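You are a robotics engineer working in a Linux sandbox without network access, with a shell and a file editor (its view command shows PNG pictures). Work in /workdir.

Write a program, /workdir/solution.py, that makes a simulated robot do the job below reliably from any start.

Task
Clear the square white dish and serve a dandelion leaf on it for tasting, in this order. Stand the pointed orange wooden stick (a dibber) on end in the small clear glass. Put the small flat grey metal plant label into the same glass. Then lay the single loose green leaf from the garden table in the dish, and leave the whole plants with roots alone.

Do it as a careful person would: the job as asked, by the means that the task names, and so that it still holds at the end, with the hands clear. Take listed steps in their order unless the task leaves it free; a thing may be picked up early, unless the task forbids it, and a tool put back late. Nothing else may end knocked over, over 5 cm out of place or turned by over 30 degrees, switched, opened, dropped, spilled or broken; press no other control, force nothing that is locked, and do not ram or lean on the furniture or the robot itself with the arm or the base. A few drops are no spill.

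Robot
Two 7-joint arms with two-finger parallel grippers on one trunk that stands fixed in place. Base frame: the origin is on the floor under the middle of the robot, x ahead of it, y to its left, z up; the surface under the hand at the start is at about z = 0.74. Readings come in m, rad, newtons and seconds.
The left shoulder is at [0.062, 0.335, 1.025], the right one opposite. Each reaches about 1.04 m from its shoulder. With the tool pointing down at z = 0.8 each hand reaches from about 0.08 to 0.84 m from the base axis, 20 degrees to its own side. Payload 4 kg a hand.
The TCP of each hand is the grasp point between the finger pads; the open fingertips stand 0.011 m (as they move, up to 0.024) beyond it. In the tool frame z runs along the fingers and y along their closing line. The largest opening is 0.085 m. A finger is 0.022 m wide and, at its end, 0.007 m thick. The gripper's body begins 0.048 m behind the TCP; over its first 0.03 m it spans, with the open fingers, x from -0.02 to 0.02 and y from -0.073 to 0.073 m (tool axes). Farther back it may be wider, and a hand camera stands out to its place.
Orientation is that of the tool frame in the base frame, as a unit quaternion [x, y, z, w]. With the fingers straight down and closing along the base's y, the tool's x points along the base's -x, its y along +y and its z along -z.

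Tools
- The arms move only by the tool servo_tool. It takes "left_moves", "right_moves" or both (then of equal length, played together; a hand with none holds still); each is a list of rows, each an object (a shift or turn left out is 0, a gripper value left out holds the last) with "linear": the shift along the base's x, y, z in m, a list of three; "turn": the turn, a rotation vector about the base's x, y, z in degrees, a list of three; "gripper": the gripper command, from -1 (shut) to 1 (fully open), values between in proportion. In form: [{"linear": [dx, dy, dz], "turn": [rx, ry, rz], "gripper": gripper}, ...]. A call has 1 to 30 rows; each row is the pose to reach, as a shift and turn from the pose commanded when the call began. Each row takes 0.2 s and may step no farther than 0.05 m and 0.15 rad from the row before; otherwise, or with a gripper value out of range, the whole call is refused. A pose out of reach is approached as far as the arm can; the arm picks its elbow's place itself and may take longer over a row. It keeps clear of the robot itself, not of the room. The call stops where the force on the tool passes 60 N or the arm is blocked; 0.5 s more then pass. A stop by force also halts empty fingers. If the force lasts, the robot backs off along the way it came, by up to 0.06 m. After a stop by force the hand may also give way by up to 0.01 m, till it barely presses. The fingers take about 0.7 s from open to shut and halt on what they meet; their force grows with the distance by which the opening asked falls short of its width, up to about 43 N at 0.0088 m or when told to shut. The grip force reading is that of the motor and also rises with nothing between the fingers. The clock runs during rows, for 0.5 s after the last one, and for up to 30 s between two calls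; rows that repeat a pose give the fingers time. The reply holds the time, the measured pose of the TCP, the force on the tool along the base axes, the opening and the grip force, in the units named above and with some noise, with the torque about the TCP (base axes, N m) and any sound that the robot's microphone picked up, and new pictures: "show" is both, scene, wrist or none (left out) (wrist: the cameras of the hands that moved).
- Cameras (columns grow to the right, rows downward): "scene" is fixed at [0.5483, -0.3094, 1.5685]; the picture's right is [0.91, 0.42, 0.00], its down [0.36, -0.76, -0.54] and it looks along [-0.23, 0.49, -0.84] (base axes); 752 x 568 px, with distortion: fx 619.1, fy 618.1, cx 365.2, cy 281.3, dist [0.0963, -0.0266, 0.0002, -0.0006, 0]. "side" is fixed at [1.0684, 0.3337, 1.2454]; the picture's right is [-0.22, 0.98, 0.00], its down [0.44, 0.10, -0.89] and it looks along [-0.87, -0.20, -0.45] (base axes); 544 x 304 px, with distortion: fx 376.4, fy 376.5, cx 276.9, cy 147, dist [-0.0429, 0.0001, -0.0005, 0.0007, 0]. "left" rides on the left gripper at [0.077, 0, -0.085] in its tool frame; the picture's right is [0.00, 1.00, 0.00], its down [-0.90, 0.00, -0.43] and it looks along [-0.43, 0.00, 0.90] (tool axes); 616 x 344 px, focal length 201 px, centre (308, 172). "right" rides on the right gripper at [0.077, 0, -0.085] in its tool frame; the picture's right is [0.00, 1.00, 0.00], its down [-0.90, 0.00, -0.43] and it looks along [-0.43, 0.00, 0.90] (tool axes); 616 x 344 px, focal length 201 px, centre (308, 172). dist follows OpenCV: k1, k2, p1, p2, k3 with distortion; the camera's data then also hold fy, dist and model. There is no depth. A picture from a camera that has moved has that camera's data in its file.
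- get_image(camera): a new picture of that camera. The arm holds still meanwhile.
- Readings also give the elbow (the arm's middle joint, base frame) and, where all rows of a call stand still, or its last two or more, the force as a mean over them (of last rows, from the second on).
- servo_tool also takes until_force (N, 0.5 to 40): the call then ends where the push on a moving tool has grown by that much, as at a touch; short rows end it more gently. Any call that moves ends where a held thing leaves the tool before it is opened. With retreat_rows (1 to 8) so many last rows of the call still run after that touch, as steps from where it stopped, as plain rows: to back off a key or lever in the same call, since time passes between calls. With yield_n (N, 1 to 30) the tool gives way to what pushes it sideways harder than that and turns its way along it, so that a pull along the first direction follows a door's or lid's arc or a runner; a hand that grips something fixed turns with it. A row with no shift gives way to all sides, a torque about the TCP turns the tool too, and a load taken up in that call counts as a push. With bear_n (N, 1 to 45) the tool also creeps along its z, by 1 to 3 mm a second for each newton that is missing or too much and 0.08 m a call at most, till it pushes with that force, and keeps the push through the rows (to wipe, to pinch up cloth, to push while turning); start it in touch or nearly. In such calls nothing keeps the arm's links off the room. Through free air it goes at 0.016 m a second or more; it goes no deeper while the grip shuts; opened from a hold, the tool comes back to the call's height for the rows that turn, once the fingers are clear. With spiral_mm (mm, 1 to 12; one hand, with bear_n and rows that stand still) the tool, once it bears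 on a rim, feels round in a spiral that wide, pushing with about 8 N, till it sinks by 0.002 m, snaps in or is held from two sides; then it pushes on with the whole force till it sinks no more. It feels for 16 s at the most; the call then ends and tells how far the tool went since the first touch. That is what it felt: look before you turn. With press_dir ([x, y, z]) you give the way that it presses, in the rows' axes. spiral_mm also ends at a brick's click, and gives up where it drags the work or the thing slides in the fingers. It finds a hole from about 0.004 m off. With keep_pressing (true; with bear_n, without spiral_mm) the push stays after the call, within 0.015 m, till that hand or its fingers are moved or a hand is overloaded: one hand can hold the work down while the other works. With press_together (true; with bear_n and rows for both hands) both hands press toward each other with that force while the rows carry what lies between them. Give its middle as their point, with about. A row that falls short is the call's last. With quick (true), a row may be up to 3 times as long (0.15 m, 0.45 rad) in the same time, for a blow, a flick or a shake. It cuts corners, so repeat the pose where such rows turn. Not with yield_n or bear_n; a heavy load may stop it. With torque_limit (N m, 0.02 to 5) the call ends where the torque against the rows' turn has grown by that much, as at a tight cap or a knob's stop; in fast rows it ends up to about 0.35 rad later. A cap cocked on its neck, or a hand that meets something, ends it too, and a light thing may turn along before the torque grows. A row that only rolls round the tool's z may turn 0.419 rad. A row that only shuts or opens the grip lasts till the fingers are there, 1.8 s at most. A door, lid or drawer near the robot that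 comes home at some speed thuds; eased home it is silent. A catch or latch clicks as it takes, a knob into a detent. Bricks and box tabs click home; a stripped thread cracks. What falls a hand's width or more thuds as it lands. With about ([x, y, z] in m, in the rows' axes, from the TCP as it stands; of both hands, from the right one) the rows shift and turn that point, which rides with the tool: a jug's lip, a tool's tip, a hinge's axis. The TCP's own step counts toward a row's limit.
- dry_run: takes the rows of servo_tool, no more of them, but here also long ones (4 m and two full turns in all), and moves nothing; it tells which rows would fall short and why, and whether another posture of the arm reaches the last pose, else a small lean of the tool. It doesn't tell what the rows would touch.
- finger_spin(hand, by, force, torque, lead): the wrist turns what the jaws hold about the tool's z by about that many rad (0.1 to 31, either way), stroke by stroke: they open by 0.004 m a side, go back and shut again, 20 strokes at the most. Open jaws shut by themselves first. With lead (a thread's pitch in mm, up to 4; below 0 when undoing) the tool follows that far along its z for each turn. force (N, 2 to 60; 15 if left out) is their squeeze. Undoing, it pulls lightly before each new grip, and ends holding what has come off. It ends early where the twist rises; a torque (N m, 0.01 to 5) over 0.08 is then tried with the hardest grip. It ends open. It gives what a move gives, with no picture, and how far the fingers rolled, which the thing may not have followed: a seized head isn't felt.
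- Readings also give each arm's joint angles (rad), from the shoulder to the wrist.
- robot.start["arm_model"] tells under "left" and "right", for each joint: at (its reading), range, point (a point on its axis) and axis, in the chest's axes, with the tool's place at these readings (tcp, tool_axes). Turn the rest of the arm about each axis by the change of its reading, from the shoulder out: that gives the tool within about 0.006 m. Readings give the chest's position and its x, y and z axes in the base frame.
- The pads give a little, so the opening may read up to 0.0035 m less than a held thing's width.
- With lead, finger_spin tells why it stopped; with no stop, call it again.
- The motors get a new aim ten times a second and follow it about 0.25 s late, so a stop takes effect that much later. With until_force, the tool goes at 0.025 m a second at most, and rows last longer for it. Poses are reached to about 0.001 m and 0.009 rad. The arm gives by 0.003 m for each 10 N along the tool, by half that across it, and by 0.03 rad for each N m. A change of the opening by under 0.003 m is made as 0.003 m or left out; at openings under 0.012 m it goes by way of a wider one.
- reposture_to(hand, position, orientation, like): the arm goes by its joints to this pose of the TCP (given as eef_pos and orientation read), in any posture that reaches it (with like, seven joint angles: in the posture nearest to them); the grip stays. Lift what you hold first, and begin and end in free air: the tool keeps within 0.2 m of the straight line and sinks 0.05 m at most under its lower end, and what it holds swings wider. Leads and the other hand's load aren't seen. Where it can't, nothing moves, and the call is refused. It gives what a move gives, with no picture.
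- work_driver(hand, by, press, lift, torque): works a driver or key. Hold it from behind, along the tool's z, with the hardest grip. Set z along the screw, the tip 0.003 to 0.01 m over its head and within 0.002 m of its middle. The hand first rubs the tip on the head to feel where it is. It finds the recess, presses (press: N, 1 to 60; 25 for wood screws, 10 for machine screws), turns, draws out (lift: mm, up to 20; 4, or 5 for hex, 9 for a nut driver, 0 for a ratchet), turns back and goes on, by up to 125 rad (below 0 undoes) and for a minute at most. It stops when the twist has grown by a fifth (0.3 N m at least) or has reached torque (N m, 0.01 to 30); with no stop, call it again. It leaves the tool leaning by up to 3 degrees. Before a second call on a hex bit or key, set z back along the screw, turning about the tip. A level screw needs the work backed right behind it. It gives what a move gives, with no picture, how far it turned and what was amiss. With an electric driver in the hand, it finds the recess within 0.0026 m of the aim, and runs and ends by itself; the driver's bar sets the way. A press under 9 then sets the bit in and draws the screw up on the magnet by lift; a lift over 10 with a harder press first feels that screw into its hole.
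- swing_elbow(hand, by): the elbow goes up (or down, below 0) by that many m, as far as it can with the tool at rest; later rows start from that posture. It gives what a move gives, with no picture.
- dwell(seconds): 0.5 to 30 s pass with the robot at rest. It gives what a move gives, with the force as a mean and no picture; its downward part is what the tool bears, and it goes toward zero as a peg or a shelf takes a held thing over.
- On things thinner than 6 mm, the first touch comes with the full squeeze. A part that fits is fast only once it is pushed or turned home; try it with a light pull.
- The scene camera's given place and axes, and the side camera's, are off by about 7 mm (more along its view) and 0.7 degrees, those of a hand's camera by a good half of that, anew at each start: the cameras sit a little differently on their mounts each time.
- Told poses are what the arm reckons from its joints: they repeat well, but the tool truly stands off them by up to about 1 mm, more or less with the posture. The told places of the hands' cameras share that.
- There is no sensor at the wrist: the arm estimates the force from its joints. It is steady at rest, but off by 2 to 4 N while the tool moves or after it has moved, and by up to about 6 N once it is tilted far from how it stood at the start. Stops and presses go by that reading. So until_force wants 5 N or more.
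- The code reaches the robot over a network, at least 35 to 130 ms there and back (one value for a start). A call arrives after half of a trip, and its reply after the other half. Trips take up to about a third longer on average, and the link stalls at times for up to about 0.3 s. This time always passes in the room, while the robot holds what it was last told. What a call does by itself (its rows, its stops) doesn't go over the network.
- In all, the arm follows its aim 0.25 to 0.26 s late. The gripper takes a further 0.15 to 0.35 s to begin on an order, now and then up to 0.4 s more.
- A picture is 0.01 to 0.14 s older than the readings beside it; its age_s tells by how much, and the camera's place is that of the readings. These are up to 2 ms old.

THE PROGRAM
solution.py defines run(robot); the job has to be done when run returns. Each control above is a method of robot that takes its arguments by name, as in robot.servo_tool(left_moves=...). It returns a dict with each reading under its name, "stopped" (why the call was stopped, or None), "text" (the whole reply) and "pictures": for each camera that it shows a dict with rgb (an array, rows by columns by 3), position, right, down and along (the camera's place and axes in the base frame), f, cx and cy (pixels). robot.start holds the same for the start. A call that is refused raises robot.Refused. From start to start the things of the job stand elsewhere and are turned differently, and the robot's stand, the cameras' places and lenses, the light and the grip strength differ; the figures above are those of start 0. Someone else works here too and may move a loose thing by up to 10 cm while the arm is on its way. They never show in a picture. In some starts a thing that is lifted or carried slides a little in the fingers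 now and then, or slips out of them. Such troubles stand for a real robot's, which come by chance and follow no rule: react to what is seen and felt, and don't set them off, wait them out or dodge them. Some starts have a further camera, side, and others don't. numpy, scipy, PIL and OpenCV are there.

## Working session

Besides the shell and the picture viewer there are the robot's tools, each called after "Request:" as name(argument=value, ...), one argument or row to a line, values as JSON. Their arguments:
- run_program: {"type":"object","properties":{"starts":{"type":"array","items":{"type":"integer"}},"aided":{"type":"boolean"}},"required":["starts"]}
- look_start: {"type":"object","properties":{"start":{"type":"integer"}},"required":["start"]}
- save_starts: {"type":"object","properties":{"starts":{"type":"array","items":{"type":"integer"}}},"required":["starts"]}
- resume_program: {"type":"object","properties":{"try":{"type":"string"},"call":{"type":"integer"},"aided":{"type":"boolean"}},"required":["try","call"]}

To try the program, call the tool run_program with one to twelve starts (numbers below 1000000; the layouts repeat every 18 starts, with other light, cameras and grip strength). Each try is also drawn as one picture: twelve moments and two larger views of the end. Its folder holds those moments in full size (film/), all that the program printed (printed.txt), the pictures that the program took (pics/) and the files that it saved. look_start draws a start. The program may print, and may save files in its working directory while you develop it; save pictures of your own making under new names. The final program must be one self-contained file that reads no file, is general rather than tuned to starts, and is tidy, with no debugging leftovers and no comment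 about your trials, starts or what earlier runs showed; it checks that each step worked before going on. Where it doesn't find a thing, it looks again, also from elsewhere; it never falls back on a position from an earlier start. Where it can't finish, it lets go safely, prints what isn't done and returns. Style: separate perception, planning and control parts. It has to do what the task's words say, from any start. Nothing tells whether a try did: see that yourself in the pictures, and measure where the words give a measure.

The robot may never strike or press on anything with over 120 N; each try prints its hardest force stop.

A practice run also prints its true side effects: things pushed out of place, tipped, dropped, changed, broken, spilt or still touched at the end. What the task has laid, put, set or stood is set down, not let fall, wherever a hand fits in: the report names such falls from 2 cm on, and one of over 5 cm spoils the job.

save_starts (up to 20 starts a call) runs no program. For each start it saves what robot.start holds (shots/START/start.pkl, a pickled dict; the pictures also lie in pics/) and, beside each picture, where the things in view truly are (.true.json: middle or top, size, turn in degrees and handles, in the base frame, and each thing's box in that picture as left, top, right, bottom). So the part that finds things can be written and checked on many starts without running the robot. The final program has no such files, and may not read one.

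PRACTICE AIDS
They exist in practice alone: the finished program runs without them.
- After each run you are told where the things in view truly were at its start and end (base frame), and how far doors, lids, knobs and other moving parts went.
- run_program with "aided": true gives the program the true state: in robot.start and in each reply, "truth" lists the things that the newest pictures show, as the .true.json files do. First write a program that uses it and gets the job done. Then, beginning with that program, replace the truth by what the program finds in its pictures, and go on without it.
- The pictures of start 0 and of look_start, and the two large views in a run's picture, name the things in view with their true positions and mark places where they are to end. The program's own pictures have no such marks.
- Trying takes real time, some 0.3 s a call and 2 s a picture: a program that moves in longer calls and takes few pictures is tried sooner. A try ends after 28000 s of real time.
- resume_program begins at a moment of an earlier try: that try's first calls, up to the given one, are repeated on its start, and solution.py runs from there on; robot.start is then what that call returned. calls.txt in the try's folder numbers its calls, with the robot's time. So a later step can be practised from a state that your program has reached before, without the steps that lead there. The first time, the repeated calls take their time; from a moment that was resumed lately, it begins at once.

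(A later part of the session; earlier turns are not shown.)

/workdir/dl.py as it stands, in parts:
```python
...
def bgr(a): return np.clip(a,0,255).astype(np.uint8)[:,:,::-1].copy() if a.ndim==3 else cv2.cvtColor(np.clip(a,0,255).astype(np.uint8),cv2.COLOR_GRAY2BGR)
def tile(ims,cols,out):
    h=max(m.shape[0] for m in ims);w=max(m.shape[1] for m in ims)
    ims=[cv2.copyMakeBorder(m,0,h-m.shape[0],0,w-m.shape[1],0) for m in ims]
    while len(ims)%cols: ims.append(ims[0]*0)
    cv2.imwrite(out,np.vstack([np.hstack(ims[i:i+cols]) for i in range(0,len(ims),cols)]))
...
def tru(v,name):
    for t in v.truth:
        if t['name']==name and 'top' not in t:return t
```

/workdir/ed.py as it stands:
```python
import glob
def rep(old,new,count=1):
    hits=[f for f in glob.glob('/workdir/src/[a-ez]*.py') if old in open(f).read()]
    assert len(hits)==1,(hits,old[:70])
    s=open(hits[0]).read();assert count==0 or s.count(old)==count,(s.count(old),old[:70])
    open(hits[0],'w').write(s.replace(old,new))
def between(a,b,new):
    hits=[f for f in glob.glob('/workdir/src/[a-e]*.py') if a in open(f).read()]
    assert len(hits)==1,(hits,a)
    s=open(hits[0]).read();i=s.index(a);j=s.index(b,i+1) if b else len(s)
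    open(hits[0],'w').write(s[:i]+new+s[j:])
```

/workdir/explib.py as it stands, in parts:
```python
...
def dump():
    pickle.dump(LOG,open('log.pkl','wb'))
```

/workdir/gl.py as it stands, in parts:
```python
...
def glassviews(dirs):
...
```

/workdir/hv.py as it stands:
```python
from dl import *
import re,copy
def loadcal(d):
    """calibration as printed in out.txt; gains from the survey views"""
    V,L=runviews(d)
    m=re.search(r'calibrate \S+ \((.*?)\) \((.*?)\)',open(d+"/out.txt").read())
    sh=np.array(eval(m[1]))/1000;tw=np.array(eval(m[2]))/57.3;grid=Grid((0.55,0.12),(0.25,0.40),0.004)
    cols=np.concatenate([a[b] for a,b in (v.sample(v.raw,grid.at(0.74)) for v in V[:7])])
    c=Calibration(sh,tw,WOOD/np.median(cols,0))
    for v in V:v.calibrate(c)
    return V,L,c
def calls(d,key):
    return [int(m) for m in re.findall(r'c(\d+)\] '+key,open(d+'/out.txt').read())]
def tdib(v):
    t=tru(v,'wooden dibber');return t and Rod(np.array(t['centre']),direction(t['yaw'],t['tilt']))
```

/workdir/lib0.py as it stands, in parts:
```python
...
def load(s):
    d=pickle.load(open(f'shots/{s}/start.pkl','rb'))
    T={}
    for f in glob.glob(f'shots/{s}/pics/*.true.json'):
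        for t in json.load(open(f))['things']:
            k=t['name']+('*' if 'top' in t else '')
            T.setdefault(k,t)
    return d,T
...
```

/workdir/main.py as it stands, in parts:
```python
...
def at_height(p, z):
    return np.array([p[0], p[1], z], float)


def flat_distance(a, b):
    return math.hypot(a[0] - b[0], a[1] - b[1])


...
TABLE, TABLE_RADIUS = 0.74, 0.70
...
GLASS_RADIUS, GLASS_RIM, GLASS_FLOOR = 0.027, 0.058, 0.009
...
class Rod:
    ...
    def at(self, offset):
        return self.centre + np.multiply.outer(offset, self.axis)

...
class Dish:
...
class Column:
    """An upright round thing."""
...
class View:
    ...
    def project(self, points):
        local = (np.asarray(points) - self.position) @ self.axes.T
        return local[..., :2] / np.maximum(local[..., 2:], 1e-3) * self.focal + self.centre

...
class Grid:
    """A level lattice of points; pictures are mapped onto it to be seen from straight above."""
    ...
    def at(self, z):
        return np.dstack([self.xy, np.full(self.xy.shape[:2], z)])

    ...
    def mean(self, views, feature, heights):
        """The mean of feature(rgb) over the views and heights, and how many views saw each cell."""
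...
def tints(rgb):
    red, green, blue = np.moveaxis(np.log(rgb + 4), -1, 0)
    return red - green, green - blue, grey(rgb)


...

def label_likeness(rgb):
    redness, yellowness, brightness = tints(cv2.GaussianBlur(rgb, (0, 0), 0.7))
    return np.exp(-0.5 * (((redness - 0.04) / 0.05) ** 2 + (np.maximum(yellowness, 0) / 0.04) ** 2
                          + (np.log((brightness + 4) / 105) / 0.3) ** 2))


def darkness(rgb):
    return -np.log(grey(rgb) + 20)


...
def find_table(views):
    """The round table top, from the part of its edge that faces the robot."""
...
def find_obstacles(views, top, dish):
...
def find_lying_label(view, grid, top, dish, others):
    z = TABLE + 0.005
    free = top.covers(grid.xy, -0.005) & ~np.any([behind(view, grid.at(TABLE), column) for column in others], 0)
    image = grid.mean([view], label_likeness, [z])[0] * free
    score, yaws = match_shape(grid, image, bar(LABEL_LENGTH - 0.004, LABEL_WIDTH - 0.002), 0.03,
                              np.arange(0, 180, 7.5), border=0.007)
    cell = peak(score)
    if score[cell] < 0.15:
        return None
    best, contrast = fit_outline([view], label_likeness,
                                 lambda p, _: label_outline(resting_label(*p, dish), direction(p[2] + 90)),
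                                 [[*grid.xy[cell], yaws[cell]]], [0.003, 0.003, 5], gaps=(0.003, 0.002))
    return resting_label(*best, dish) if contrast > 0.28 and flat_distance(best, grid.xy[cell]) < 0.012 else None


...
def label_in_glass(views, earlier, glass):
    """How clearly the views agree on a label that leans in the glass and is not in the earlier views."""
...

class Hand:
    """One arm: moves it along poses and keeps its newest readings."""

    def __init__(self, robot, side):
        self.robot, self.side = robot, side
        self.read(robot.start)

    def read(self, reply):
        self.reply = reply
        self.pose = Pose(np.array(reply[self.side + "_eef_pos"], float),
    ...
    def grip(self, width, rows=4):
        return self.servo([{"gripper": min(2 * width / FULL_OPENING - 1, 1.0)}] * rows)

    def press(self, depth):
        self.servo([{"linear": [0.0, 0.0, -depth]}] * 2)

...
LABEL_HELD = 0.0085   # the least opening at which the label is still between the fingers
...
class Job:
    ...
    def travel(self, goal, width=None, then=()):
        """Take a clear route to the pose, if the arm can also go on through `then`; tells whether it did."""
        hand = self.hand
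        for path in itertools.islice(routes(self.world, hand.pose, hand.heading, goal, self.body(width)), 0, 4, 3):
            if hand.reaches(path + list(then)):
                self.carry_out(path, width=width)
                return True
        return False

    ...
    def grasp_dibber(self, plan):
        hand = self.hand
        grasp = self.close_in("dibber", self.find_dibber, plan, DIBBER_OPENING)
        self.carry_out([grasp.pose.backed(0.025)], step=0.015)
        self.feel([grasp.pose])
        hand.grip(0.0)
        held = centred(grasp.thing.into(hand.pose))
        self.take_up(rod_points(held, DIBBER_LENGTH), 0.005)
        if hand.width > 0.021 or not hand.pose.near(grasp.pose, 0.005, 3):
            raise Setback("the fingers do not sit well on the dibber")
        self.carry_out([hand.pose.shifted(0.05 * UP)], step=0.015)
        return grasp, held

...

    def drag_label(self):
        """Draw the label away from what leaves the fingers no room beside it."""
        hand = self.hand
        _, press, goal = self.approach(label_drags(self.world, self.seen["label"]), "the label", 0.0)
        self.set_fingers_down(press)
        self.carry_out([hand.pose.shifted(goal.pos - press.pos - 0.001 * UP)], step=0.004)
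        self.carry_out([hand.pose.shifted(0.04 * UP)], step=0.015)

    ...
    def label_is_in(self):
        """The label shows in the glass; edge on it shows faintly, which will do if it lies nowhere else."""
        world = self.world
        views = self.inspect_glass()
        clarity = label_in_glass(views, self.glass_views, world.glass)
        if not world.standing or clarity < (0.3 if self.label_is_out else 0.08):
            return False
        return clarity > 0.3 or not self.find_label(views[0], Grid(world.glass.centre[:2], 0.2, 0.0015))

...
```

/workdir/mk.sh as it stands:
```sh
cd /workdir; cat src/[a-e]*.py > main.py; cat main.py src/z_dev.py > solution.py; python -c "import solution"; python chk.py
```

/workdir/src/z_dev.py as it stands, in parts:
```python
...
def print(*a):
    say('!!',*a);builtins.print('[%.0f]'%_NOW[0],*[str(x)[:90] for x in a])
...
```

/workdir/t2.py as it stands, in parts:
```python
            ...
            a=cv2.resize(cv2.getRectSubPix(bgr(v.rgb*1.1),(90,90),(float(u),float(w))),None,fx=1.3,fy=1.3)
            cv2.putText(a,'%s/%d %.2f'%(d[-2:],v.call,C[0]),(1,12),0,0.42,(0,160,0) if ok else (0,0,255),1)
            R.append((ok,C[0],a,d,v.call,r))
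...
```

```bash
cd /workdir; cat gl.py | head -40; cat > t9.py <<'EOF'
from hv import *
import os,dl
_fo=dl.fit_outline;C=[0]
def fo(*a,**k):
    r=_fo(*a,**k);C[0]=r[1];return r
dl.fit_outline=fo
def mk(lo,hi,sl,sh,r0,rs):
    def f(rgb):
        redness, yellowness, brightness = tints(cv2.GaussianBlur(rgb, (0, 0), 0.7))
        b=np.log(brightness+4)
        return np.exp(-0.5*(((redness-r0)/rs)**2+(np.maximum(yellowness,0)/0.04)**2+(np.maximum(np.log(lo)-b,0)/sl)**2+(np.maximum(b-np.log(hi),0)/sh)**2))
    return f
FE={'old':label_likeness,'A':mk(105,135,.3,.12,.03,.045),'B':mk(110,138,.2,.08,.028,.04)}
R={k:[] for k in FE}
for d in sorted(glob.glob('runs/02[235]*')):
    V,L,c=loadcal(d)
    T={}
    for v in V[:8]:
        for t in v.truth:
            if 'top' not in t:T[t['name']]=t
    dish=Dish(at_height(T['square dish']['centre'],TABLE),T['square dish']['yaw'])
    tb=find_table(V[:7]);obs=find_obstacles(V[:7],tb,dish)
    g=[tru(v,'small glass') for v in V];g=[x for x in g if x][-1];glass=Column(at_height(g['centre'],TABLE),GLASS_RADIUS,GLASS_RIM)
    lab=set(calls(d,'find_lying_label'))
    for v in V[7:]:
        t=tru(v,'zinc plant label')
        p=v.position+v.axes[2]*(TABLE-v.position[2])/v.axes[2][2]
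        if v.width<0.0145 and v.width>0.005: continue
        for k,f in FE.items():
            dl.label_likeness=f;C[0]=0
            r=find_lying_label(v,Grid(p[:2],0.22,0.0015),tb,dish,obs+[glass])
            ok=bool(r and t and flat_distance(t['centre'],r.centre)<0.006)
            R[k].append((v.call in lab,bool(r),ok,C[0],flat_distance(t['centre'],r.centre) if ok else 0,d[5:],v.call,t and t['centre'][2]))
pickle.dump(R,open('t9.pkl','wb'))
for k,r in R.items():
    print(k,'searched true',np.sort([x[3] for x in r if x[0] and x[2]]).round(2)[:14],'err',np.mean([x[4] for x in r if x[0] and x[2]]).round(4))
    print('  searched missed',[(x[5],x[6],round(x[3],2),x[7]) for x in r if x[0] and not x[2]][:12])
    print('  false',np.sort([x[3] for x in r if x[1] and not x[2]]).round(2)[::-1][:14],' other true',sum(x[2] for x in r if not x[0]))
EOF
time python t9.py
```

```text
from hv import *
import os
def glassviews(dirs):
    out=[]
    for d in dirs:
        V,L,c=loadcal(d);txt=open(d+'/out.txt').read()
        gc=[(int(a),b) for a,b in re.findall(r"c(\d+)\] glass_candidates \S+ \[\('\((.*?)\)'",txt)]
        for m in re.finditer(r"c(\d+)\] find_standing_dibber \S+ (\S+)[^\n]*\n([^\n]*)",txt):
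            if m[2]=='None':continue
            vs=[v for v in V if v.call<=int(m[1])][-3:]
            g=Column(np.r_[np.array(eval([b for a,b in gc if a<=int(m[1])][-1]))/1000,TABLE],GLASS_RADIUS,GLASS_RIM)
            t=[tru(v,'zinc plant label') for v in vs];t=[x for x in t if x]
            pos=bool(t) and flat_distance(t[0]['centre'],g.centre)<0.026 if vs[0].truth else 'label_in_glass' in m[3]
            out.append((os.path.basename(d),vs,g,pos))
    return out
def show(G,f,out='m.png',cols=9):
    ims=[]
    for n,vs,g,p in G:
        for i,v in enumerate(vs):
            u,w=v.project(g.centre+0.035*UP)
            a=cv2.resize(cv2.getRectSubPix(bgr(v.rgb*1.2),(70,70),(float(u),float(w))),None,fx=2.05,fy=2.05,interpolation=cv2.INTER_CUBIC)
            if i==0:cv2.putText(a,'%s %d %.2f'%(n.split('start')[1],p,f(vs,g)),(3,14),0,0.5,(0,0,255),1)
            ims.append(a)
    tile(ims,cols,out)
if __name__=='__main__':
    G=glassviews(sorted(glob.glob('runs/025*')))
    print([(n[-2:],int(p),round(float(label_in_glass(vs,g)),2)) for n,vs,g,p in G])
    show([x for x in G if x[3]]+[x for x in G if not x[3]][:4],label_in_glass)
old searched true [0.33 0.34 0.35 0.37 0.37 0.39 0.42 0.44 0.44 0.44 0.45 0.45 0.45 0.46] err 0.0014
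  searched missed [('023_start38', 118, np.float32(0.24), 0.753), ('025_start37', 118, np.float32(0.24), 0.77), ('025_start38', 85, np.float32(0.25), 0.753), ('025_start38', 111, 0, 0.77), ('025_start40', 92, np.float32(0.27), 0.777), ('025_start41', 143, np.float32(0.18), 0.774), ('025_start50', 94, np.float32(0.12), 0.772)]
  false [0.41 0.41 0.4  0.39 0.38 0.38 0.35 0.35 0.31 0.31 0.31 0.29 0.28]  other true 99
A searched true [0.49 0.56 0.57 0.58 0.59 0.59 0.59 0.6  0.6  0.61 0.62 0.62 0.62 0.63] err 0.0014
  searched missed [('025_start37', 118, np.float32(0.24), 0.77), ('025_start38', 111, 0, 0.77), ('025_start40', 92, np.float32(0.28), 0.777), ('025_start41', 143, np.float32(0.16), 0.774), ('025_start50', 94, np.float32(0.14), 0.772)]
  false [0.71 0.65 0.65 0.51 0.5  0.49 0.44 0.38 0.37 0.36 0.33 0.33 0.31 0.29]  other true 97
B searched true [0.52 0.59 0.59 0.6  0.6  0.61 0.63 0.63 0.63 0.64 0.65 0.65 0.66 0.66] err 0.0014
  searched missed [('025_start37', 118, np.float32(0.17), 0.77), ('025_start38', 111, 0, 0.77), ('025_start40', 92, np.float32(0.14), 0.777), ('025_start41', 143, np.float32(0.12), 0.774), ('025_start50', 94, 0, 0.772)]
  false [0.72 0.7  0.68 0.67 0.65 0.57 0.51 0.46 0.46 0.46 0.39 0.38 0.34 0.33]  other true 92
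real	7m54.281s
user	7m52.197s
sys	0m1.540s
```

```bash
cd /workdir; cat > t10.py <<'EOF'
from hv import *
import dl
exec(open('t9.py').read().split("R={k")[0].split("import os,dl")[1])
R=pickle.load(open('t9.pkl','rb'))
F=sorted([x for x in R['A'] if x[1] and not x[2]],key=lambda x:-x[3])[:12];ims=[];cache={}
for x in F:
    d='runs/'+x[5]
    if d not in cache: cache[d]=loadcal(d)
    V,L,c=cache[d];T={}
    for v in V[:8]:
        for t in v.truth:
            if 'top' not in t:T[t['name']]=t
    dish=Dish(at_height(T['square dish']['centre'],TABLE),T['square dish']['yaw'])
    tb=find_table(V[:7]);obs=find_obstacles(V[:7],tb,dish)
    g=[tru(v,'small glass') for v in V];g=[x for x in g if x][-1];glass=Column(at_height(g['centre'],TABLE),GLASS_RADIUS,GLASS_RIM)
    v=[v for v in V if v.call==x[6]][0];dl.label_likeness=FE['A']
    p=v.position+v.axes[2]*(TABLE-v.position[2])/v.axes[2][2]
    r=find_lying_label(v,Grid(p[:2],0.22,0.0015),tb,dish,obs+[glass])
    u,w=v.project(r.centre)
    im=bgr(v.rgb*1.1)
    for e in(-0.029,0.029):cv2.circle(im,tuple(v.project(r.at(e)).astype(int).tolist()),1,(0,0,255),-1)
    a=cv2.resize(cv2.getRectSubPix(im,(100,100),(float(u),float(w))),None,fx=2,fy=2)
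    cv2.putText(a,'%s/%d %.2f'%(x[5][:3]+x[5][-2:],v.call,x[3]),(1,12),0,0.5,(0,0,255),1);ims.append(a)
    print(x[5],x[6],round(x[3],2),r.centre,x[7])
tile(ims,6,'m.png')
EOF
python t10.py
```

```text
023_start37 81 0.71 [0.5082 0.1984 0.7541] 0.751
025_start43 97 0.65 [0.4522 0.1601 0.7467] 0.747
023_start50 88 0.65 [0.4603 0.1865 0.7565] 0.753
023_start40 106 0.51 [0.48   0.154  0.7522] 0.747
023_start43 101 0.5 [0.458  0.1763 0.7467] 0.747
023_start40 84 0.49 [0.4801 0.1545 0.7523] 0.747
023_start40 62 0.44 [0.4802 0.1538 0.7523] 0.747
025_start38 24 0.38 [ 0.5926 -0.1884  0.741 ] 0.747
023_start47 47 0.37 [0.4854 0.1287 0.7523] 0.747
025_start50 48 0.36 [0.5348 0.1614 0.7467] 0.747
025_start41 73 0.33 [0.5306 0.1301 0.7548] 0.747
023_start43 108 0.33 [0.4567 0.1769 0.7467] 0.747
```

View /workdir/m.png

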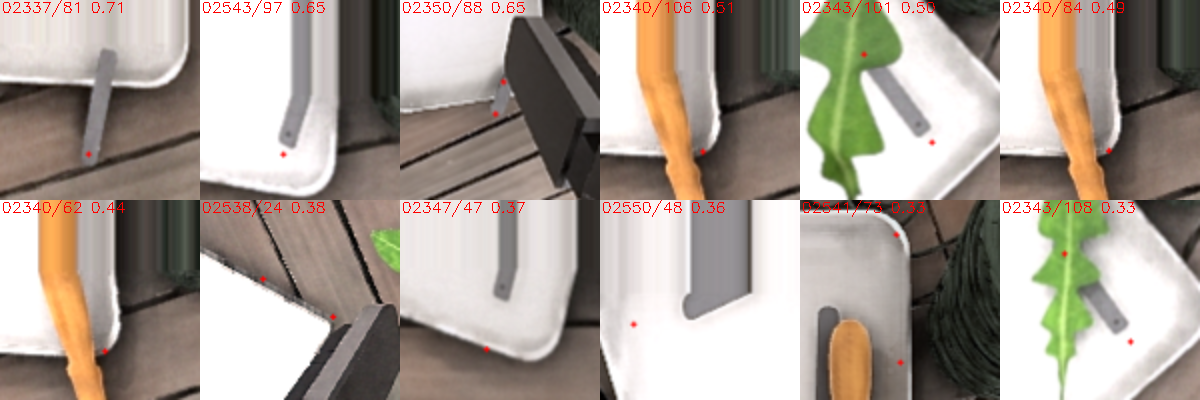

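```bash
cd /workdir; cat > t11.py <<'EOF'
from gl import *
import dl
exec(open('t9.py').read().split("R={k")[0].split("import os,dl")[1])
for d in sorted(glob.glob('runs/027*')+glob.glob('runs/025*')):
    G=glassviews([d])
    if len(G)<2: continue
    o=[]
    for n,vs,g,p in G[1:]:
        s=[]
        for k in ('old','A'):
            dl.label_likeness=FE[k];s.append('%.2f'%label_in_glass(vs,G[0][1],g))
        o.append('/'.join(s)+('+' if p else '-'))
    print(d[5:],o)
EOF
python t11.py
```

```text
025_start37 ['0.07/0.09-', '0.67/0.71+']
025_start38 ['0.54/0.54+']
025_start40 ['0.55/0.47+']
025_start41 ['0.33/0.32+']
025_start43 ['0.03/0.02-', '0.06/0.05-', '0.02/0.01-', '0.12/0.09-', '0.05/0.02-', '0.11/0.08-']
025_start50 ['0.23/0.21+']
027_start109 ['0.16/0.22+']
027_start111 ['0.42/0.34+']
027_start113 ['0.51/0.51+']
027_start114 ['0.23/0.21+']
027_start116 ['0.08/0.06+', '0.31/0.29+']
027_start122 ['0.40/0.41+']
027_start123 ['0.37/0.31+']
027_start125 ['0.28/0.28+']
```

```bash
cd /workdir; python - <<'EOF'
from ed import *
between("def label_likeness(rgb):","def darkness",'''def label_likeness(rgb):
    redness, yellowness, brightness = tints(cv2.GaussianBlur(rgb, (0, 0), 0.7))
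    too_dark, too_bright = np.log(105 / (brightness + 4)), np.log((brightness + 4) / 135)
    misses = [np.abs(redness - 0.03) / 0.045, yellowness / 0.04, too_dark / 0.3, too_bright / 0.12]
    return np.exp(-0.5 * (np.maximum(misses, 0) ** 2).sum(0))


''')
rep("if contrast > 0.28 and flat_distance","if contrast > 0.42 and flat_distance")
rep("(0.3 if self.label_is_out else 0.08)","(0.3 if self.label_is_out else 0.1)")
rep('''    def press(self, depth):''','''    def clamp(self, widths=(0.0,)):
        """Close to the first width that gives a firm hold; fingers that stall early are eased and shut again."""
        for width in widths:
            self.grip(width)
            if self.squeeze > FIRM_HOLD or self.width < width + 0.0003:
                return
        self.grip(self.width + 0.004)
        self.grip(widths[-1])

    def press(self, depth):''')
rep('''class Hand:
    """One arm''','''FIRM_HOLD = 9.5   # newtons


class Hand:
    """One arm''')
between('''        hand = self.hand
        for width in (0.007, 0.002):''','''    def drag_label''','''        self.hand.clamp((0.007, 0.002))
        return LABEL_HELD < self.hand.width < 0.012

''')
rep("hand.grip(0.0)","hand.clamp()",2)
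EOF
sh mk.sh; grep -n "clamp" main.py
```

```text
unused: [] []
long: []
1087:    def clamp(self, widths=(0.0,)):
1349:        hand.clamp()
1401:        self.hand.clamp((0.007, 0.002))
1486:        hand.clamp()
```

Request:
run_program(
  starts=[108,110,112,115,117,118,119,120,121,124],
)

```text
start 108: the program ran to its end; ended at 184 s after 112 calls; force stops 0; side effects: none; picture: runs/028_start108/film.png
truly, at the start (base frame, m): wooden dibber middle [0.48, 0.162, 0.76], turned 161.0 degrees; small glass top [0.343, 0.22, 0.749], turned -33.0 degrees; zinc plant label middle [0.515, 0.171, 0.747], turned -22.0 degrees; dandelion leaf middle [0.47, -0.121, 0.741], its own corners [[0.418, -0.068, 0.741], [0.481, -0.165, 0.743], [0.514, -0.154, 0.743], [0.423, -0.064, 0.741]], 100% lying open; dish top [0.528, 0.191, 0.746], turned 71.0 degrees; twine spool middle [0.506, 0.086, 0.778], turned 90.0 degrees; twine end middle [0.552, 0.082, 0.752]; wooden salad bowl middle [0.715, 0.51, 0.795], turned 90.0 degrees; small glass middle [0.343, 0.22, 0.769], turned -33.0 degrees; short twine middle [0.591, 0.027, 0.741]; square dish middle [0.527, 0.191, 0.749], turned 71.0 degrees; twine coil middle [0.592, 0.114, 0.742]
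truly, at the end (base frame, m): wooden dibber middle [0.323, 0.227, 0.812], turned 164.0 degrees; small glass top [0.343, 0.22, 0.749], turned -33.0 degrees; zinc plant label middle [0.34, 0.221, 0.777], turned -28.0 degrees; dandelion leaf middle [0.525, 0.195, 0.75], its own corners [[0.489, 0.256, 0.757], [0.528, 0.151, 0.747], [0.563, 0.155, 0.752], [0.488, 0.253, 0.763]], 100% lying open; dish top [0.528, 0.191, 0.746], turned 71.0 degrees; square dish middle [0.528, 0.191, 0.749], turned 71.0 degrees; twine spool middle [0.506, 0.086, 0.778], turned 90.0 degrees; small glass middle [0.343, 0.22, 0.769], turned -33.0 degrees; twine end middle [0.552, 0.082, 0.752]; twine coil middle [0.592, 0.114, 0.742]; cigarette stub middle [0.661, 0.096, 0.76], turned 98.0 degrees; cigarette stub middle [0.672, 0.119, 0.753], turned -178.0 degrees; cigarette stub middle [0.667, 0.108, 0.753], turned 174.0 degrees; cigarette stub middle [0.675, 0.098, 0.76], turned 78.0 degrees; ashtray middle [0.67, 0.102, 0.753], turned 90.0 degrees; cigarette stub middle [0.674, 0.097, 0.753], turned -174.0 degrees
[184] The job is done.

start 110: the program ran to its end; ended at 192 s after 118 calls; force stops 0; side effects: none; picture: runs/028_start110/film.png
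truly, at the start (base frame, m): wooden dibber middle [0.48, 0.113, 0.76], turned 161.0 degrees; small glass top [0.461, 0.417, 0.749], turned 66.0 degrees; zinc plant label middle [0.514, 0.121, 0.747], turned -22.0 degrees; dandelion leaf middle [0.47, -0.171, 0.741], its own corners [[0.418, -0.118, 0.741], [0.481, -0.215, 0.743], [0.514, -0.204, 0.743], [0.423, -0.114, 0.741]], 100% lying open; dish top [0.527, 0.141, 0.746], turned 71.0 degrees; small glass middle [0.461, 0.417, 0.769], turned 66.0 degrees; twine spool middle [0.506, 0.036, 0.778], turned 90.0 degrees; twine end middle [0.552, 0.032, 0.752]; wooden salad bowl middle [0.715, 0.46, 0.795], turned 90.0 degrees; square dish middle [0.527, 0.141, 0.749], turned 71.0 degrees; short twine middle [0.591, -0.023, 0.741]; twine coil middle [0.592, 0.064, 0.742]; cigarette stub middle [0.661, 0.046, 0.76], turned 98.0 degrees; cigarette stub middle [0.668, 0.036, 0.753], turned 170.0 degrees; cigarette stub middle [0.675, 0.048, 0.76], turned 78.0 degrees; cigarette stub middle [0.667, 0.058, 0.753], turned 174.0 degrees
truly, at the end (base frame, m): wooden dibber middle [0.447, 0.432, 0.811], turned 135.0 degrees; small glass top [0.461, 0.417, 0.749], turned 66.0 degrees; zinc plant label middle [0.459, 0.41, 0.771], turned -11.0 degrees; dandelion leaf middle [0.513, 0.145, 0.754], its own corners [[0.499, 0.209, 0.769], [0.494, 0.107, 0.754], [0.526, 0.093, 0.76], [0.502, 0.206, 0.774]], 100% lying open; dish top [0.528, 0.142, 0.746], turned 71.0 degrees; square dish middle [0.528, 0.142, 0.749], turned 71.0 degrees; twine spool middle [0.506, 0.036, 0.778], turned 90.0 degrees; twine end middle [0.552, 0.032, 0.752]; twine coil middle [0.592, 0.064, 0.742]; cigarette stub middle [0.661, 0.046, 0.76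], turned 98.0 degrees; cigarette stub middle [0.672, 0.069, 0.753], turned -178.0 degrees; cigarette stub middle [0.667, 0.058, 0.753], turned 174.0 degrees; cigarette stub middle [0.675, 0.048, 0.76], turned 78.0 degrees; ashtray middle [0.67, 0.052, 0.753], turned 90.0 degrees; cigarette stub middle [0.674, 0.047, 0.753], turned -174.0 degrees; cigarette stub middle [0.668, 0.036, 0.753], turned 170.0 degrees
[192] The job is done.

start 112: the program ran to its end; ended at 203 s after 118 calls; force stops 0; side effects: none; picture: runs/028_start112/film.png
truly, at the start (base frame, m): wooden dibber middle [0.48, 0.162, 0.76], turned 161.0 degrees; small glass top [0.313, 0.055, 0.749], turned 9.0 degrees; zinc plant label middle [0.515, 0.171, 0.747], turned -22.0 degrees; dandelion leaf middle [0.47, -0.121, 0.741], its own corners [[0.418, -0.068, 0.741], [0.481, -0.165, 0.743], [0.514, -0.154, 0.743], [0.423, -0.064, 0.741]], 100% lying open; dish top [0.528, 0.191, 0.746], turned 71.0 degrees; twine spool middle [0.506, 0.086, 0.778], turned 90.0 degrees; short twine middle [0.591, 0.027, 0.741]; twine end middle [0.552, 0.082, 0.752]; chopping board middle [0.714, -0.161, 0.744], turned -48.0 degrees; cigarette stub middle [0.661, 0.096, 0.76], turned 98.0 degrees; square dish middle [0.527, 0.191, 0.749], turned 71.0 degrees; cigarette stub middle [0.668, 0.086, 0.753], turned 170.0 degrees; twine coil middle [0.592, 0.114, 0.742]; cigarette stub middle [0.675, 0.098, 0.76], turned 78.0 degrees; cigarette stub middle [0.674, 0.097, 0.753], turned -174.0 degrees; cigarette stub middle [0.667, 0.108, 0.753], turned 174.0 degrees
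truly, at the end (base frame, m): wooden dibber middle [0.294, 0.06, 0.812], turned 161.0 degrees; small glass top [0.313, 0.055, 0.749], turned 9.0 degrees; zinc plant label middle [0.318, 0.062, 0.771], turned -34.0 degrees; dandelion leaf middle [0.525, 0.193, 0.75], its own corners [[0.486, 0.252, 0.757], [0.525, 0.149, 0.747], [0.56, 0.151, 0.751], [0.487, 0.251, 0.763]], 100% lying open; dish top [0.528, 0.192, 0.746], turned 71.0 degrees; square dish middle [0.528, 0.192, 0.749], turned 71.0 degrees; twine spool middle [0.506, 0.086, 0.778], turned 90.0 degrees; twine end middle [0.552, 0.082, 0.752]; twine coil middle [0.592, 0.114, 0.742]; cigarette stub middle [0.661, 0.096, 0.76], turned 98.0 degrees; cigarette stub middle [0.672, 0.119, 0.753], turned -178.0 degrees; cigarette stub middle [0.667, 0.108, 0.753], turned 174.0 degrees; cigarette stub middle [0.675, 0.098, 0.76], turned 78.0 degrees; ashtray middle [0.67, 0.102, 0.753], turned 90.0 degrees; cigarette stub middle [0.674, 0.097, 0.753], turned -174.0 degrees; cigarette stub middle [0.668, 0.086, 0.753], turned 170.0 degrees
[203] The job is done.

start 115: the program ran to its end; ended at 207 s after 127 calls; force stops 0; side effects: none; picture: runs/028_start115/film.png
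truly, at the start (base frame, m): wooden dibber middle [0.43, 0.162, 0.76], turned 161.0 degrees; small glass top [0.3, 0.101, 0.749], turned 30.0 degrees; zinc plant label middle [0.465, 0.171, 0.747], turned -22.0 degrees; dandelion leaf middle [0.42, -0.121, 0.741], its own corners [[0.368, -0.068, 0.741], [0.431, -0.165, 0.743], [0.464, -0.154, 0.743], [0.373, -0.064, 0.741]], 100% lying open; dish top [0.478, 0.191, 0.746], turned 71.0 degrees; square dish middle [0.477, 0.191, 0.749], turned 71.0 degrees; twine spool middle [0.456, 0.086, 0.778], turned 90.0 degrees; twine coil middle [0.542, 0.114, 0.742]; twine end middle [0.502, 0.082, 0.752]; cigarette stub middle [0.622, 0.119, 0.753], turned -178.0 degrees; cigarette stub middle [0.611, 0.096, 0.76], turned 98.0 degrees; cigarette stub middle [0.617, 0.108, 0.753], turned 174.0 degrees; cigarette stub middle [0.625, 0.098, 0.76], turned 78.0 degrees; small glass middle [0.3, 0.101, 0.769], turned 30.0 degrees; ashtray middle [0.62, 0.102, 0.753], turned 90.0 degrees; cigarette stub middle [0.624, 0.097, 0.753], turned -174.0 degrees
truly, at the end (base frame, m): wooden dibber middle [0.283, 0.091, 0.812], turned -152.0 degrees; small glass top [0.3, 0.101, 0.749], turned 31.0 degrees; zinc plant label middle [0.299, 0.106, 0.772], turned 7.0 degrees; dandelion leaf middle [0.474, 0.196, 0.749], its own corners [[0.442, 0.259, 0.747], [0.471, 0.153, 0.751], [0.506, 0.152, 0.749], [0.444, 0.26, 0.753]], 100% lying open; dish top [0.478, 0.191, 0.746], turned 71.0 degrees; square dish middle [0.478, 0.191, 0.749], turned 71.0 degrees; twine spool middle [0.456, 0.086, 0.778], turned 90.0 degrees; twine end middle [0.502, 0.082, 0.752]; twine coil middle [0.542, 0.114, 0.742]; small glass middle [0.3, 0.101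, 0.769], turned 31.0 degrees; cigarette stub middle [0.611, 0.096, 0.76], turned 98.0 degrees; cigarette stub middle [0.622, 0.119, 0.753], turned -178.0 degrees; cigarette stub middle [0.617, 0.108, 0.753], turned 174.0 degrees; cigarette stub middle [0.625, 0.098, 0.76], turned 78.0 degrees; ashtray middle [0.62, 0.102, 0.753], turned 90.0 degrees; cigarette stub middle [0.624, 0.097, 0.753], turned -174.0 degrees
[207] The job is done.

start 117: the program ran to its end; ended at 428 s after 468 calls; force stops 0; side effects: none; picture: runs/028_start117/film.png
truly, at the start (base frame, m): wooden dibber middle [0.48, 0.113, 0.76], turned 161.0 degrees; small glass top [0.312, 0.121, 0.749], turned -59.0 degrees; zinc plant label middle [0.514, 0.121, 0.747], turned -22.0 degrees; dandelion leaf middle [0.47, -0.171, 0.741], its own corners [[0.418, -0.118, 0.741], [0.481, -0.215, 0.743], [0.514, -0.204, 0.743], [0.423, -0.114, 0.741]], 100% lying open; dish top [0.527, 0.141, 0.746], turned 71.0 degrees; twine spool middle [0.506, 0.036, 0.778], turned 90.0 degrees; twine end middle [0.552, 0.032, 0.752]; short twine middle [0.591, -0.023, 0.741]; square dish middle [0.527, 0.141, 0.749], turned 71.0 degrees; small glass middle [0.312, 0.121, 0.769], turned -59.0 degrees; twine coil middle [0.592, 0.064, 0.742]; cigarette stub middle [0.661, 0.046, 0.76], turned 98.0 degrees; cigarette stub middle [0.668, 0.036, 0.753], turned 170.0 degrees; cigarette stub middle [0.675, 0.048, 0.76], turned 78.0 degrees; wooden salad bowl middle [0.715, 0.46, 0.795], turned 90.0 degrees; cigarette stub middle [0.674, 0.047, 0.753], turned -174.0 degrees
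truly, at the end (base frame, m): wooden dibber middle [0.293, 0.125, 0.812], turned 171.0 degrees; small glass top [0.312, 0.121, 0.749], turned -59.0 degrees; zinc plant label middle [0.515, 0.121, 0.741], turned -20.0 degrees; dandelion leaf middle [0.47, -0.171, 0.741], its own corners [[0.418, -0.118, 0.741], [0.481, -0.215, 0.743], [0.514, -0.204, 0.743], [0.423, -0.114, 0.741]], 100% lying open; dish top [0.527, 0.141, 0.746], turned 72.0 degrees; small glass middle [0.312, 0.121, 0.769], turned -59.0 degrees; twine spool middle [0.506, 0.036, 0.778], turned 90.0 degrees; square dish middle [0.527, 0.141, 0.749], turned 72.0 degrees; twine end middle [0.552, 0.032, 0.752]; twine coil middle [0.592, 0.064, 0.742]; short twine middle [0.591, -0.023, 0.741]; cigarette stub middle [0.661, 0.046, 0.76], turned 98.0 degrees; cigarette stub middle [0.667, 0.058, 0.753], turned 174.0 degrees; cigarette stub middle [0.672, 0.069, 0.753], turned -178.0 degrees; cigarette stub middle [0.675, 0.048, 0.76], turned 78.0 degrees; cigarette stub middle [0.668, 0.036, 0.753], turned 170.0 degrees
[118] the fingers do not catch the label's edges
[178] the label is nowhere to be seen
[238] the label is nowhere to be seen
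[296] the label is nowhere to be seen
[338] row 1 steps farther than a row can; nothing moved
[402] the label is nowhere to be seen
[428] Not done: put the label into the glass; lay the leaf in the dish

start 118: the program ran to its end; ended at 194 s after 112 calls; force stops 0; side effects: none; picture: runs/028_start118/film.png
truly, at the start (base frame, m): wooden dibber middle [0.48, 0.113, 0.76], turned 161.0 degrees; small glass top [0.507, 0.319, 0.749], turned 28.0 degrees; zinc plant label middle [0.514, 0.121, 0.747], turned -22.0 degrees; dandelion leaf middle [0.47, -0.171, 0.741], its own corners [[0.418, -0.118, 0.741], [0.481, -0.215, 0.743], [0.514, -0.204, 0.743], [0.423, -0.114, 0.741]], 100% lying open; dish top [0.527, 0.141, 0.746], turned 71.0 degrees; twine spool middle [0.506, 0.036, 0.778], turned 90.0 degrees; small glass middle [0.507, 0.319, 0.769], turned 28.0 degrees; short twine middle [0.591, -0.023, 0.741]; twine end middle [0.552, 0.032, 0.752]; cigarette stub middle [0.661, 0.046, 0.76], turned 98.0 degrees; cigarette stub middle [0.668, 0.036, 0.753], turned 170.0 degrees; twine coil middle [0.592, 0.064, 0.742]; cigarette stub middle [0.675, 0.048, 0.76], turned 78.0 degrees; chopping board middle [0.714, -0.21, 0.744], turned -48.0 degrees; cigarette stub middle [0.674, 0.047, 0.753], turned -174.0 degrees; cigarette stub middle [0.667, 0.058, 0.753], turned 174.0 degrees
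truly, at the end (base frame, m): wooden dibber middle [0.494, 0.334, 0.812], turned 135.0 degrees; small glass top [0.507, 0.319, 0.749], turned 28.0 degrees; zinc plant label middle [0.506, 0.313, 0.771], turned -10.0 degrees; dandelion leaf middle [0.537, 0.161, 0.754], its own corners [[0.492, 0.208, 0.745], [0.578, 0.155, 0.752], [0.57, 0.12, 0.753], [0.493, 0.21, 0.752]], 100% lying open; dish top [0.527, 0.141, 0.746], turned 72.0 degrees; square dish middle [0.527, 0.141, 0.749], turned 72.0 degrees; twine spool middle [0.506, 0.036, 0.778], turned 90.0 degrees; small glass middle [0.507, 0.319, 0.769], turned 28.0 degrees; twine end middle [0.552, 0.032, 0.752]; twine coil middle [0.592, 0.064, 0.742]; cigarette stub middle [0.661, 0.046, 0.76], turned 98.0 degrees; cigarette stub middle [0.672, 0.069, 0.753], turned -178.0 degrees; cigarette stub middle [0.667, 0.058, 0.753], turned 174.0 degrees; cigarette stub middle [0.675, 0.048, 0.76], turned 78.0 degrees; ashtray middle [0.67, 0.052, 0.753], turned 90.0 degrees; cigarette stub middle [0.674, 0.047, 0.753], turned -174.0 degrees
[194] The job is done.

start 119: the program ran to its end; ended at 193 s after 112 calls; force stops 0; side effects: none; picture: runs/028_start119/film.png
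truly, at the start (base frame, m): wooden dibber middle [0.48, 0.113, 0.76], turned 161.0 degrees; small glass top [0.34, 0.04, 0.749], turned -42.0 degrees; zinc plant label middle [0.514, 0.121, 0.747], turned -22.0 degrees; dandelion leaf middle [0.47, -0.171, 0.741], its own corners [[0.418, -0.118, 0.741], [0.481, -0.215, 0.743], [0.514, -0.204, 0.743], [0.423, -0.114, 0.741]], 100% lying open; dish top [0.527, 0.141, 0.746], turned 71.0 degrees; twine spool middle [0.506, 0.036, 0.778], turned 90.0 degrees; square dish middle [0.527, 0.141, 0.749], turned 71.0 degrees; small glass middle [0.34, 0.04, 0.769], turned -42.0 degrees; twine end middle [0.552, 0.032, 0.752]; short twine middle [0.591, -0.023, 0.741]; wooden salad bowl middle [0.715, 0.46, 0.795], turned 90.0 degrees; twine coil middle [0.592, 0.064, 0.742]; cigarette stub middle [0.661, 0.046, 0.76], turned 98.0 degrees; chopping board middle [0.714, -0.21, 0.744], turned -48.0 degrees; cigarette stub middle [0.668, 0.036, 0.753], turned 170.0 degrees; cigarette stub middle [0.675, 0.048, 0.76], turned 78.0 degrees
truly, at the end (base frame, m): wooden dibber middle [0.324, 0.029, 0.812], turned -151.0 degrees; small glass top [0.34, 0.04, 0.749], turned -42.0 degrees; zinc plant label middle [0.341, 0.04, 0.777], turned 34.0 degrees; dandelion leaf middle [0.53, 0.147, 0.751], its own corners [[0.499, 0.21, 0.764], [0.532, 0.103, 0.747], [0.567, 0.107, 0.751], [0.504, 0.209, 0.768]], 100% lying open; dish top [0.528, 0.141, 0.746], turned 71.0 degrees; square dish middle [0.528, 0.142, 0.749], turned 71.0 degrees; twine spool middle [0.506, 0.036, 0.778], turned 90.0 degrees; twine end middle [0.552, 0.032, 0.752]; twine coil middle [0.592, 0.064, 0.742]; cigarette stub middle [0.661, 0.046, 0.76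], turned 98.0 degrees; cigarette stub middle [0.672, 0.069, 0.753], turned -178.0 degrees; cigarette stub middle [0.667, 0.058, 0.753], turned 174.0 degrees; cigarette stub middle [0.675, 0.048, 0.76], turned 78.0 degrees; small glass middle [0.34, 0.04, 0.769], turned -42.0 degrees; ashtray middle [0.67, 0.052, 0.753], turned 90.0 degrees; cigarette stub middle [0.674, 0.047, 0.753], turned -174.0 degrees
[193] The job is done.

start 120: the program ran to its end; ended at 197 s after 112 calls; force stops 0; side effects: none; picture: runs/028_start120/film.png
truly, at the start (base frame, m): wooden dibber middle [0.48, 0.113, 0.76], turned 161.0 degrees; small glass top [0.47, 0.297, 0.749], turned 34.0 degrees; zinc plant label middle [0.514, 0.121, 0.747], turned -22.0 degrees; dandelion leaf middle [0.47, -0.171, 0.741], its own corners [[0.418, -0.118, 0.741], [0.481, -0.215, 0.743], [0.514, -0.204, 0.743], [0.423, -0.114, 0.741]], 100% lying open; dish top [0.527, 0.141, 0.746], turned 71.0 degrees; twine spool middle [0.506, 0.036, 0.778], turned 90.0 degrees; short twine middle [0.591, -0.023, 0.741]; twine end middle [0.552, 0.032, 0.752]; cigarette stub middle [0.661, 0.046, 0.76], turned 98.0 degrees; twine coil middle [0.592, 0.064, 0.742]; cigarette stub middle [0.668, 0.036, 0.753], turned 170.0 degrees; cigarette stub middle [0.675, 0.048, 0.76], turned 78.0 degrees; cigarette stub middle [0.674, 0.047, 0.753], turned -174.0 degrees; cigarette stub middle [0.667, 0.058, 0.753], turned 174.0 degrees; ashtray middle [0.67, 0.052, 0.753], turned 90.0 degrees; small glass middle [0.47, 0.297, 0.769], turned 34.0 degrees
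truly, at the end (base frame, m): wooden dibber middle [0.454, 0.309, 0.812], turned 152.0 degrees; small glass top [0.47, 0.297, 0.749], turned 34.0 degrees; zinc plant label middle [0.478, 0.302, 0.772], turned -58.0 degrees; dandelion leaf middle [0.524, 0.142, 0.75], its own corners [[0.49, 0.203, 0.76], [0.52, 0.099, 0.747], [0.555, 0.097, 0.752], [0.487, 0.198, 0.764]], 100% lying open; dish top [0.528, 0.141, 0.746], turned 71.0 degrees; square dish middle [0.528, 0.141, 0.749], turned 71.0 degrees; twine spool middle [0.506, 0.036, 0.778], turned 90.0 degrees; small glass middle [0.47, 0.297, 0.769], turned 34.0 degrees; twine end middle [0.552, 0.032, 0.752]; twine coil middle [0.592, 0.064, 0.742]; cigarette stub middle [0.661, 0.046, 0.76], turned 98.0 degrees; cigarette stub middle [0.672, 0.069, 0.753], turned -178.0 degrees; cigarette stub middle [0.667, 0.058, 0.753], turned 174.0 degrees; cigarette stub middle [0.675, 0.048, 0.76], turned 78.0 degrees; ashtray middle [0.67, 0.052, 0.753], turned 90.0 degrees; cigarette stub middle [0.674, 0.047, 0.753], turned -174.0 degrees
[197] The job is done.

start 121: the program ran to its end; ended at 195 s after 113 calls; force stops 0; side effects: none; picture: runs/028_start121/film.png
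truly, at the start (base frame, m): wooden dibber middle [0.53, 0.162, 0.76], turned 161.0 degrees; small glass top [0.363, 0.129, 0.749], turned -83.0 degrees; zinc plant label middle [0.565, 0.171, 0.747], turned -22.0 degrees; dandelion leaf middle [0.52, -0.121, 0.741], its own corners [[0.468, -0.068, 0.741], [0.531, -0.165, 0.743], [0.564, -0.154, 0.743], [0.473, -0.064, 0.741]], 100% lying open; dish top [0.578, 0.191, 0.746], turned 71.0 degrees; twine spool middle [0.556, 0.086, 0.778], turned 90.0 degrees; square dish middle [0.577, 0.191, 0.749], turned 71.0 degrees; small glass middle [0.363, 0.129, 0.769], turned -83.0 degrees; twine end middle [0.602, 0.082, 0.752]; short twine middle [0.641, 0.027, 0.741]; twine coil middle [0.642, 0.114, 0.742]; cigarette stub middle [0.711, 0.096, 0.76], turned 98.0 degrees; cigarette stub middle [0.718, 0.086, 0.753], turned 170.0 degrees; cigarette stub middle [0.725, 0.098, 0.76], turned 78.0 degrees; cigarette stub middle [0.717, 0.108, 0.753], turned 174.0 degrees; cigarette stub middle [0.724, 0.097, 0.753], turned -174.0 degrees
truly, at the end (base frame, m): wooden dibber middle [0.343, 0.132, 0.811], turned 176.0 degrees; small glass top [0.363, 0.129, 0.749], turned -83.0 degrees; zinc plant label middle [0.367, 0.134, 0.771], turned -40.0 degrees; dandelion leaf middle [0.575, 0.192, 0.75], its own corners [[0.537, 0.252, 0.753], [0.574, 0.148, 0.747], [0.609, 0.149, 0.752], [0.534, 0.247, 0.757]], 100% lying open; dish top [0.578, 0.192, 0.746], turned 71.0 degrees; square dish middle [0.578, 0.192, 0.749], turned 71.0 degrees; twine spool middle [0.556, 0.086, 0.778], turned 90.0 degrees; twine end middle [0.602, 0.082, 0.752]; twine coil middle [0.642, 0.114, 0.742]; cigarette stub middle [0.711, 0.096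, 0.76], turned 98.0 degrees; cigarette stub middle [0.722, 0.119, 0.753], turned -178.0 degrees; cigarette stub middle [0.717, 0.108, 0.753], turned 174.0 degrees; cigarette stub middle [0.725, 0.098, 0.76], turned 78.0 degrees; small glass middle [0.363, 0.129, 0.769], turned -83.0 degrees; ashtray middle [0.72, 0.102, 0.753], turned 90.0 degrees; cigarette stub middle [0.724, 0.097, 0.753], turned -174.0 degrees
[195] The job is done.

start 124: the program ran to its end; ended at 198 s after 114 calls; force stops 0; side effects: none; picture: runs/028_start124/film.png
truly, at the start (base frame, m): wooden dibber middle [0.48, 0.063, 0.76], turned 161.0 degrees; small glass top [0.338, 0.158, 0.749], turned -75.0 degrees; zinc plant label middle [0.515, 0.071, 0.747], turned -22.0 degrees; dandelion leaf middle [0.47, -0.221, 0.741], its own corners [[0.418, -0.168, 0.741], [0.481, -0.265, 0.743], [0.514, -0.254, 0.743], [0.423, -0.164, 0.741]], 100% lying open; dish top [0.528, 0.091, 0.746], turned 71.0 degrees; wooden salad bowl middle [0.715, 0.41, 0.795], turned 90.0 degrees; twine spool middle [0.506, -0.014, 0.778], turned 90.0 degrees; twine end middle [0.552, -0.018, 0.752]; short twine middle [0.591, -0.073, 0.741]; small glass middle [0.338, 0.158, 0.769], turned -75.0 degrees; square dish middle [0.527, 0.091, 0.749], turned 71.0 degrees; twine coil middle [0.592, 0.014, 0.742]; cigarette stub middle [0.661, -0.004, 0.76], turned 98.0 degrees; dandelion flower middle [0.788, 0.198, 0.748], turned 124.0 degrees; cigarette stub middle [0.668, -0.014, 0.753], turned 170.0 degrees; cigarette stub middle [0.675, -0.002, 0.76], turned 78.0 degrees
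truly, at the end (base frame, m): wooden dibber middle [0.318, 0.164, 0.811], turned 169.0 degrees; small glass top [0.338, 0.158, 0.749], turned -75.0 degrees; zinc plant label middle [0.338, 0.151, 0.772], turned 5.0 degrees; dandelion leaf middle [0.522, 0.096, 0.748], its own corners [[0.494, 0.161, 0.748], [0.515, 0.053, 0.75], [0.55, 0.049, 0.749], [0.495, 0.16, 0.754]], 100% lying open; dish top [0.528, 0.092, 0.746], turned 71.0 degrees; square dish middle [0.528, 0.092, 0.749], turned 71.0 degrees; twine spool middle [0.506, -0.014, 0.778], turned 90.0 degrees; twine end middle [0.552, -0.018, 0.752]; small glass middle [0.338, 0.158, 0.769], turned -75.0 degrees; twine coil middle [0.592, 0.014, 0.742]; cigarette stub middle [0.661, -0.004, 0.76], turned 98.0 degrees; cigarette stub middle [0.672, 0.019, 0.753], turned -178.0 degrees; cigarette stub middle [0.667, 0.008, 0.753], turned 174.0 degrees; cigarette stub middle [0.675, -0.002, 0.76], turned 78.0 degrees; ashtray middle [0.67, 0.002, 0.753], turned 90.0 degrees; cigarette stub middle [0.674, -0.003, 0.753], turned -174.0 degrees
[198] The job is done.
```

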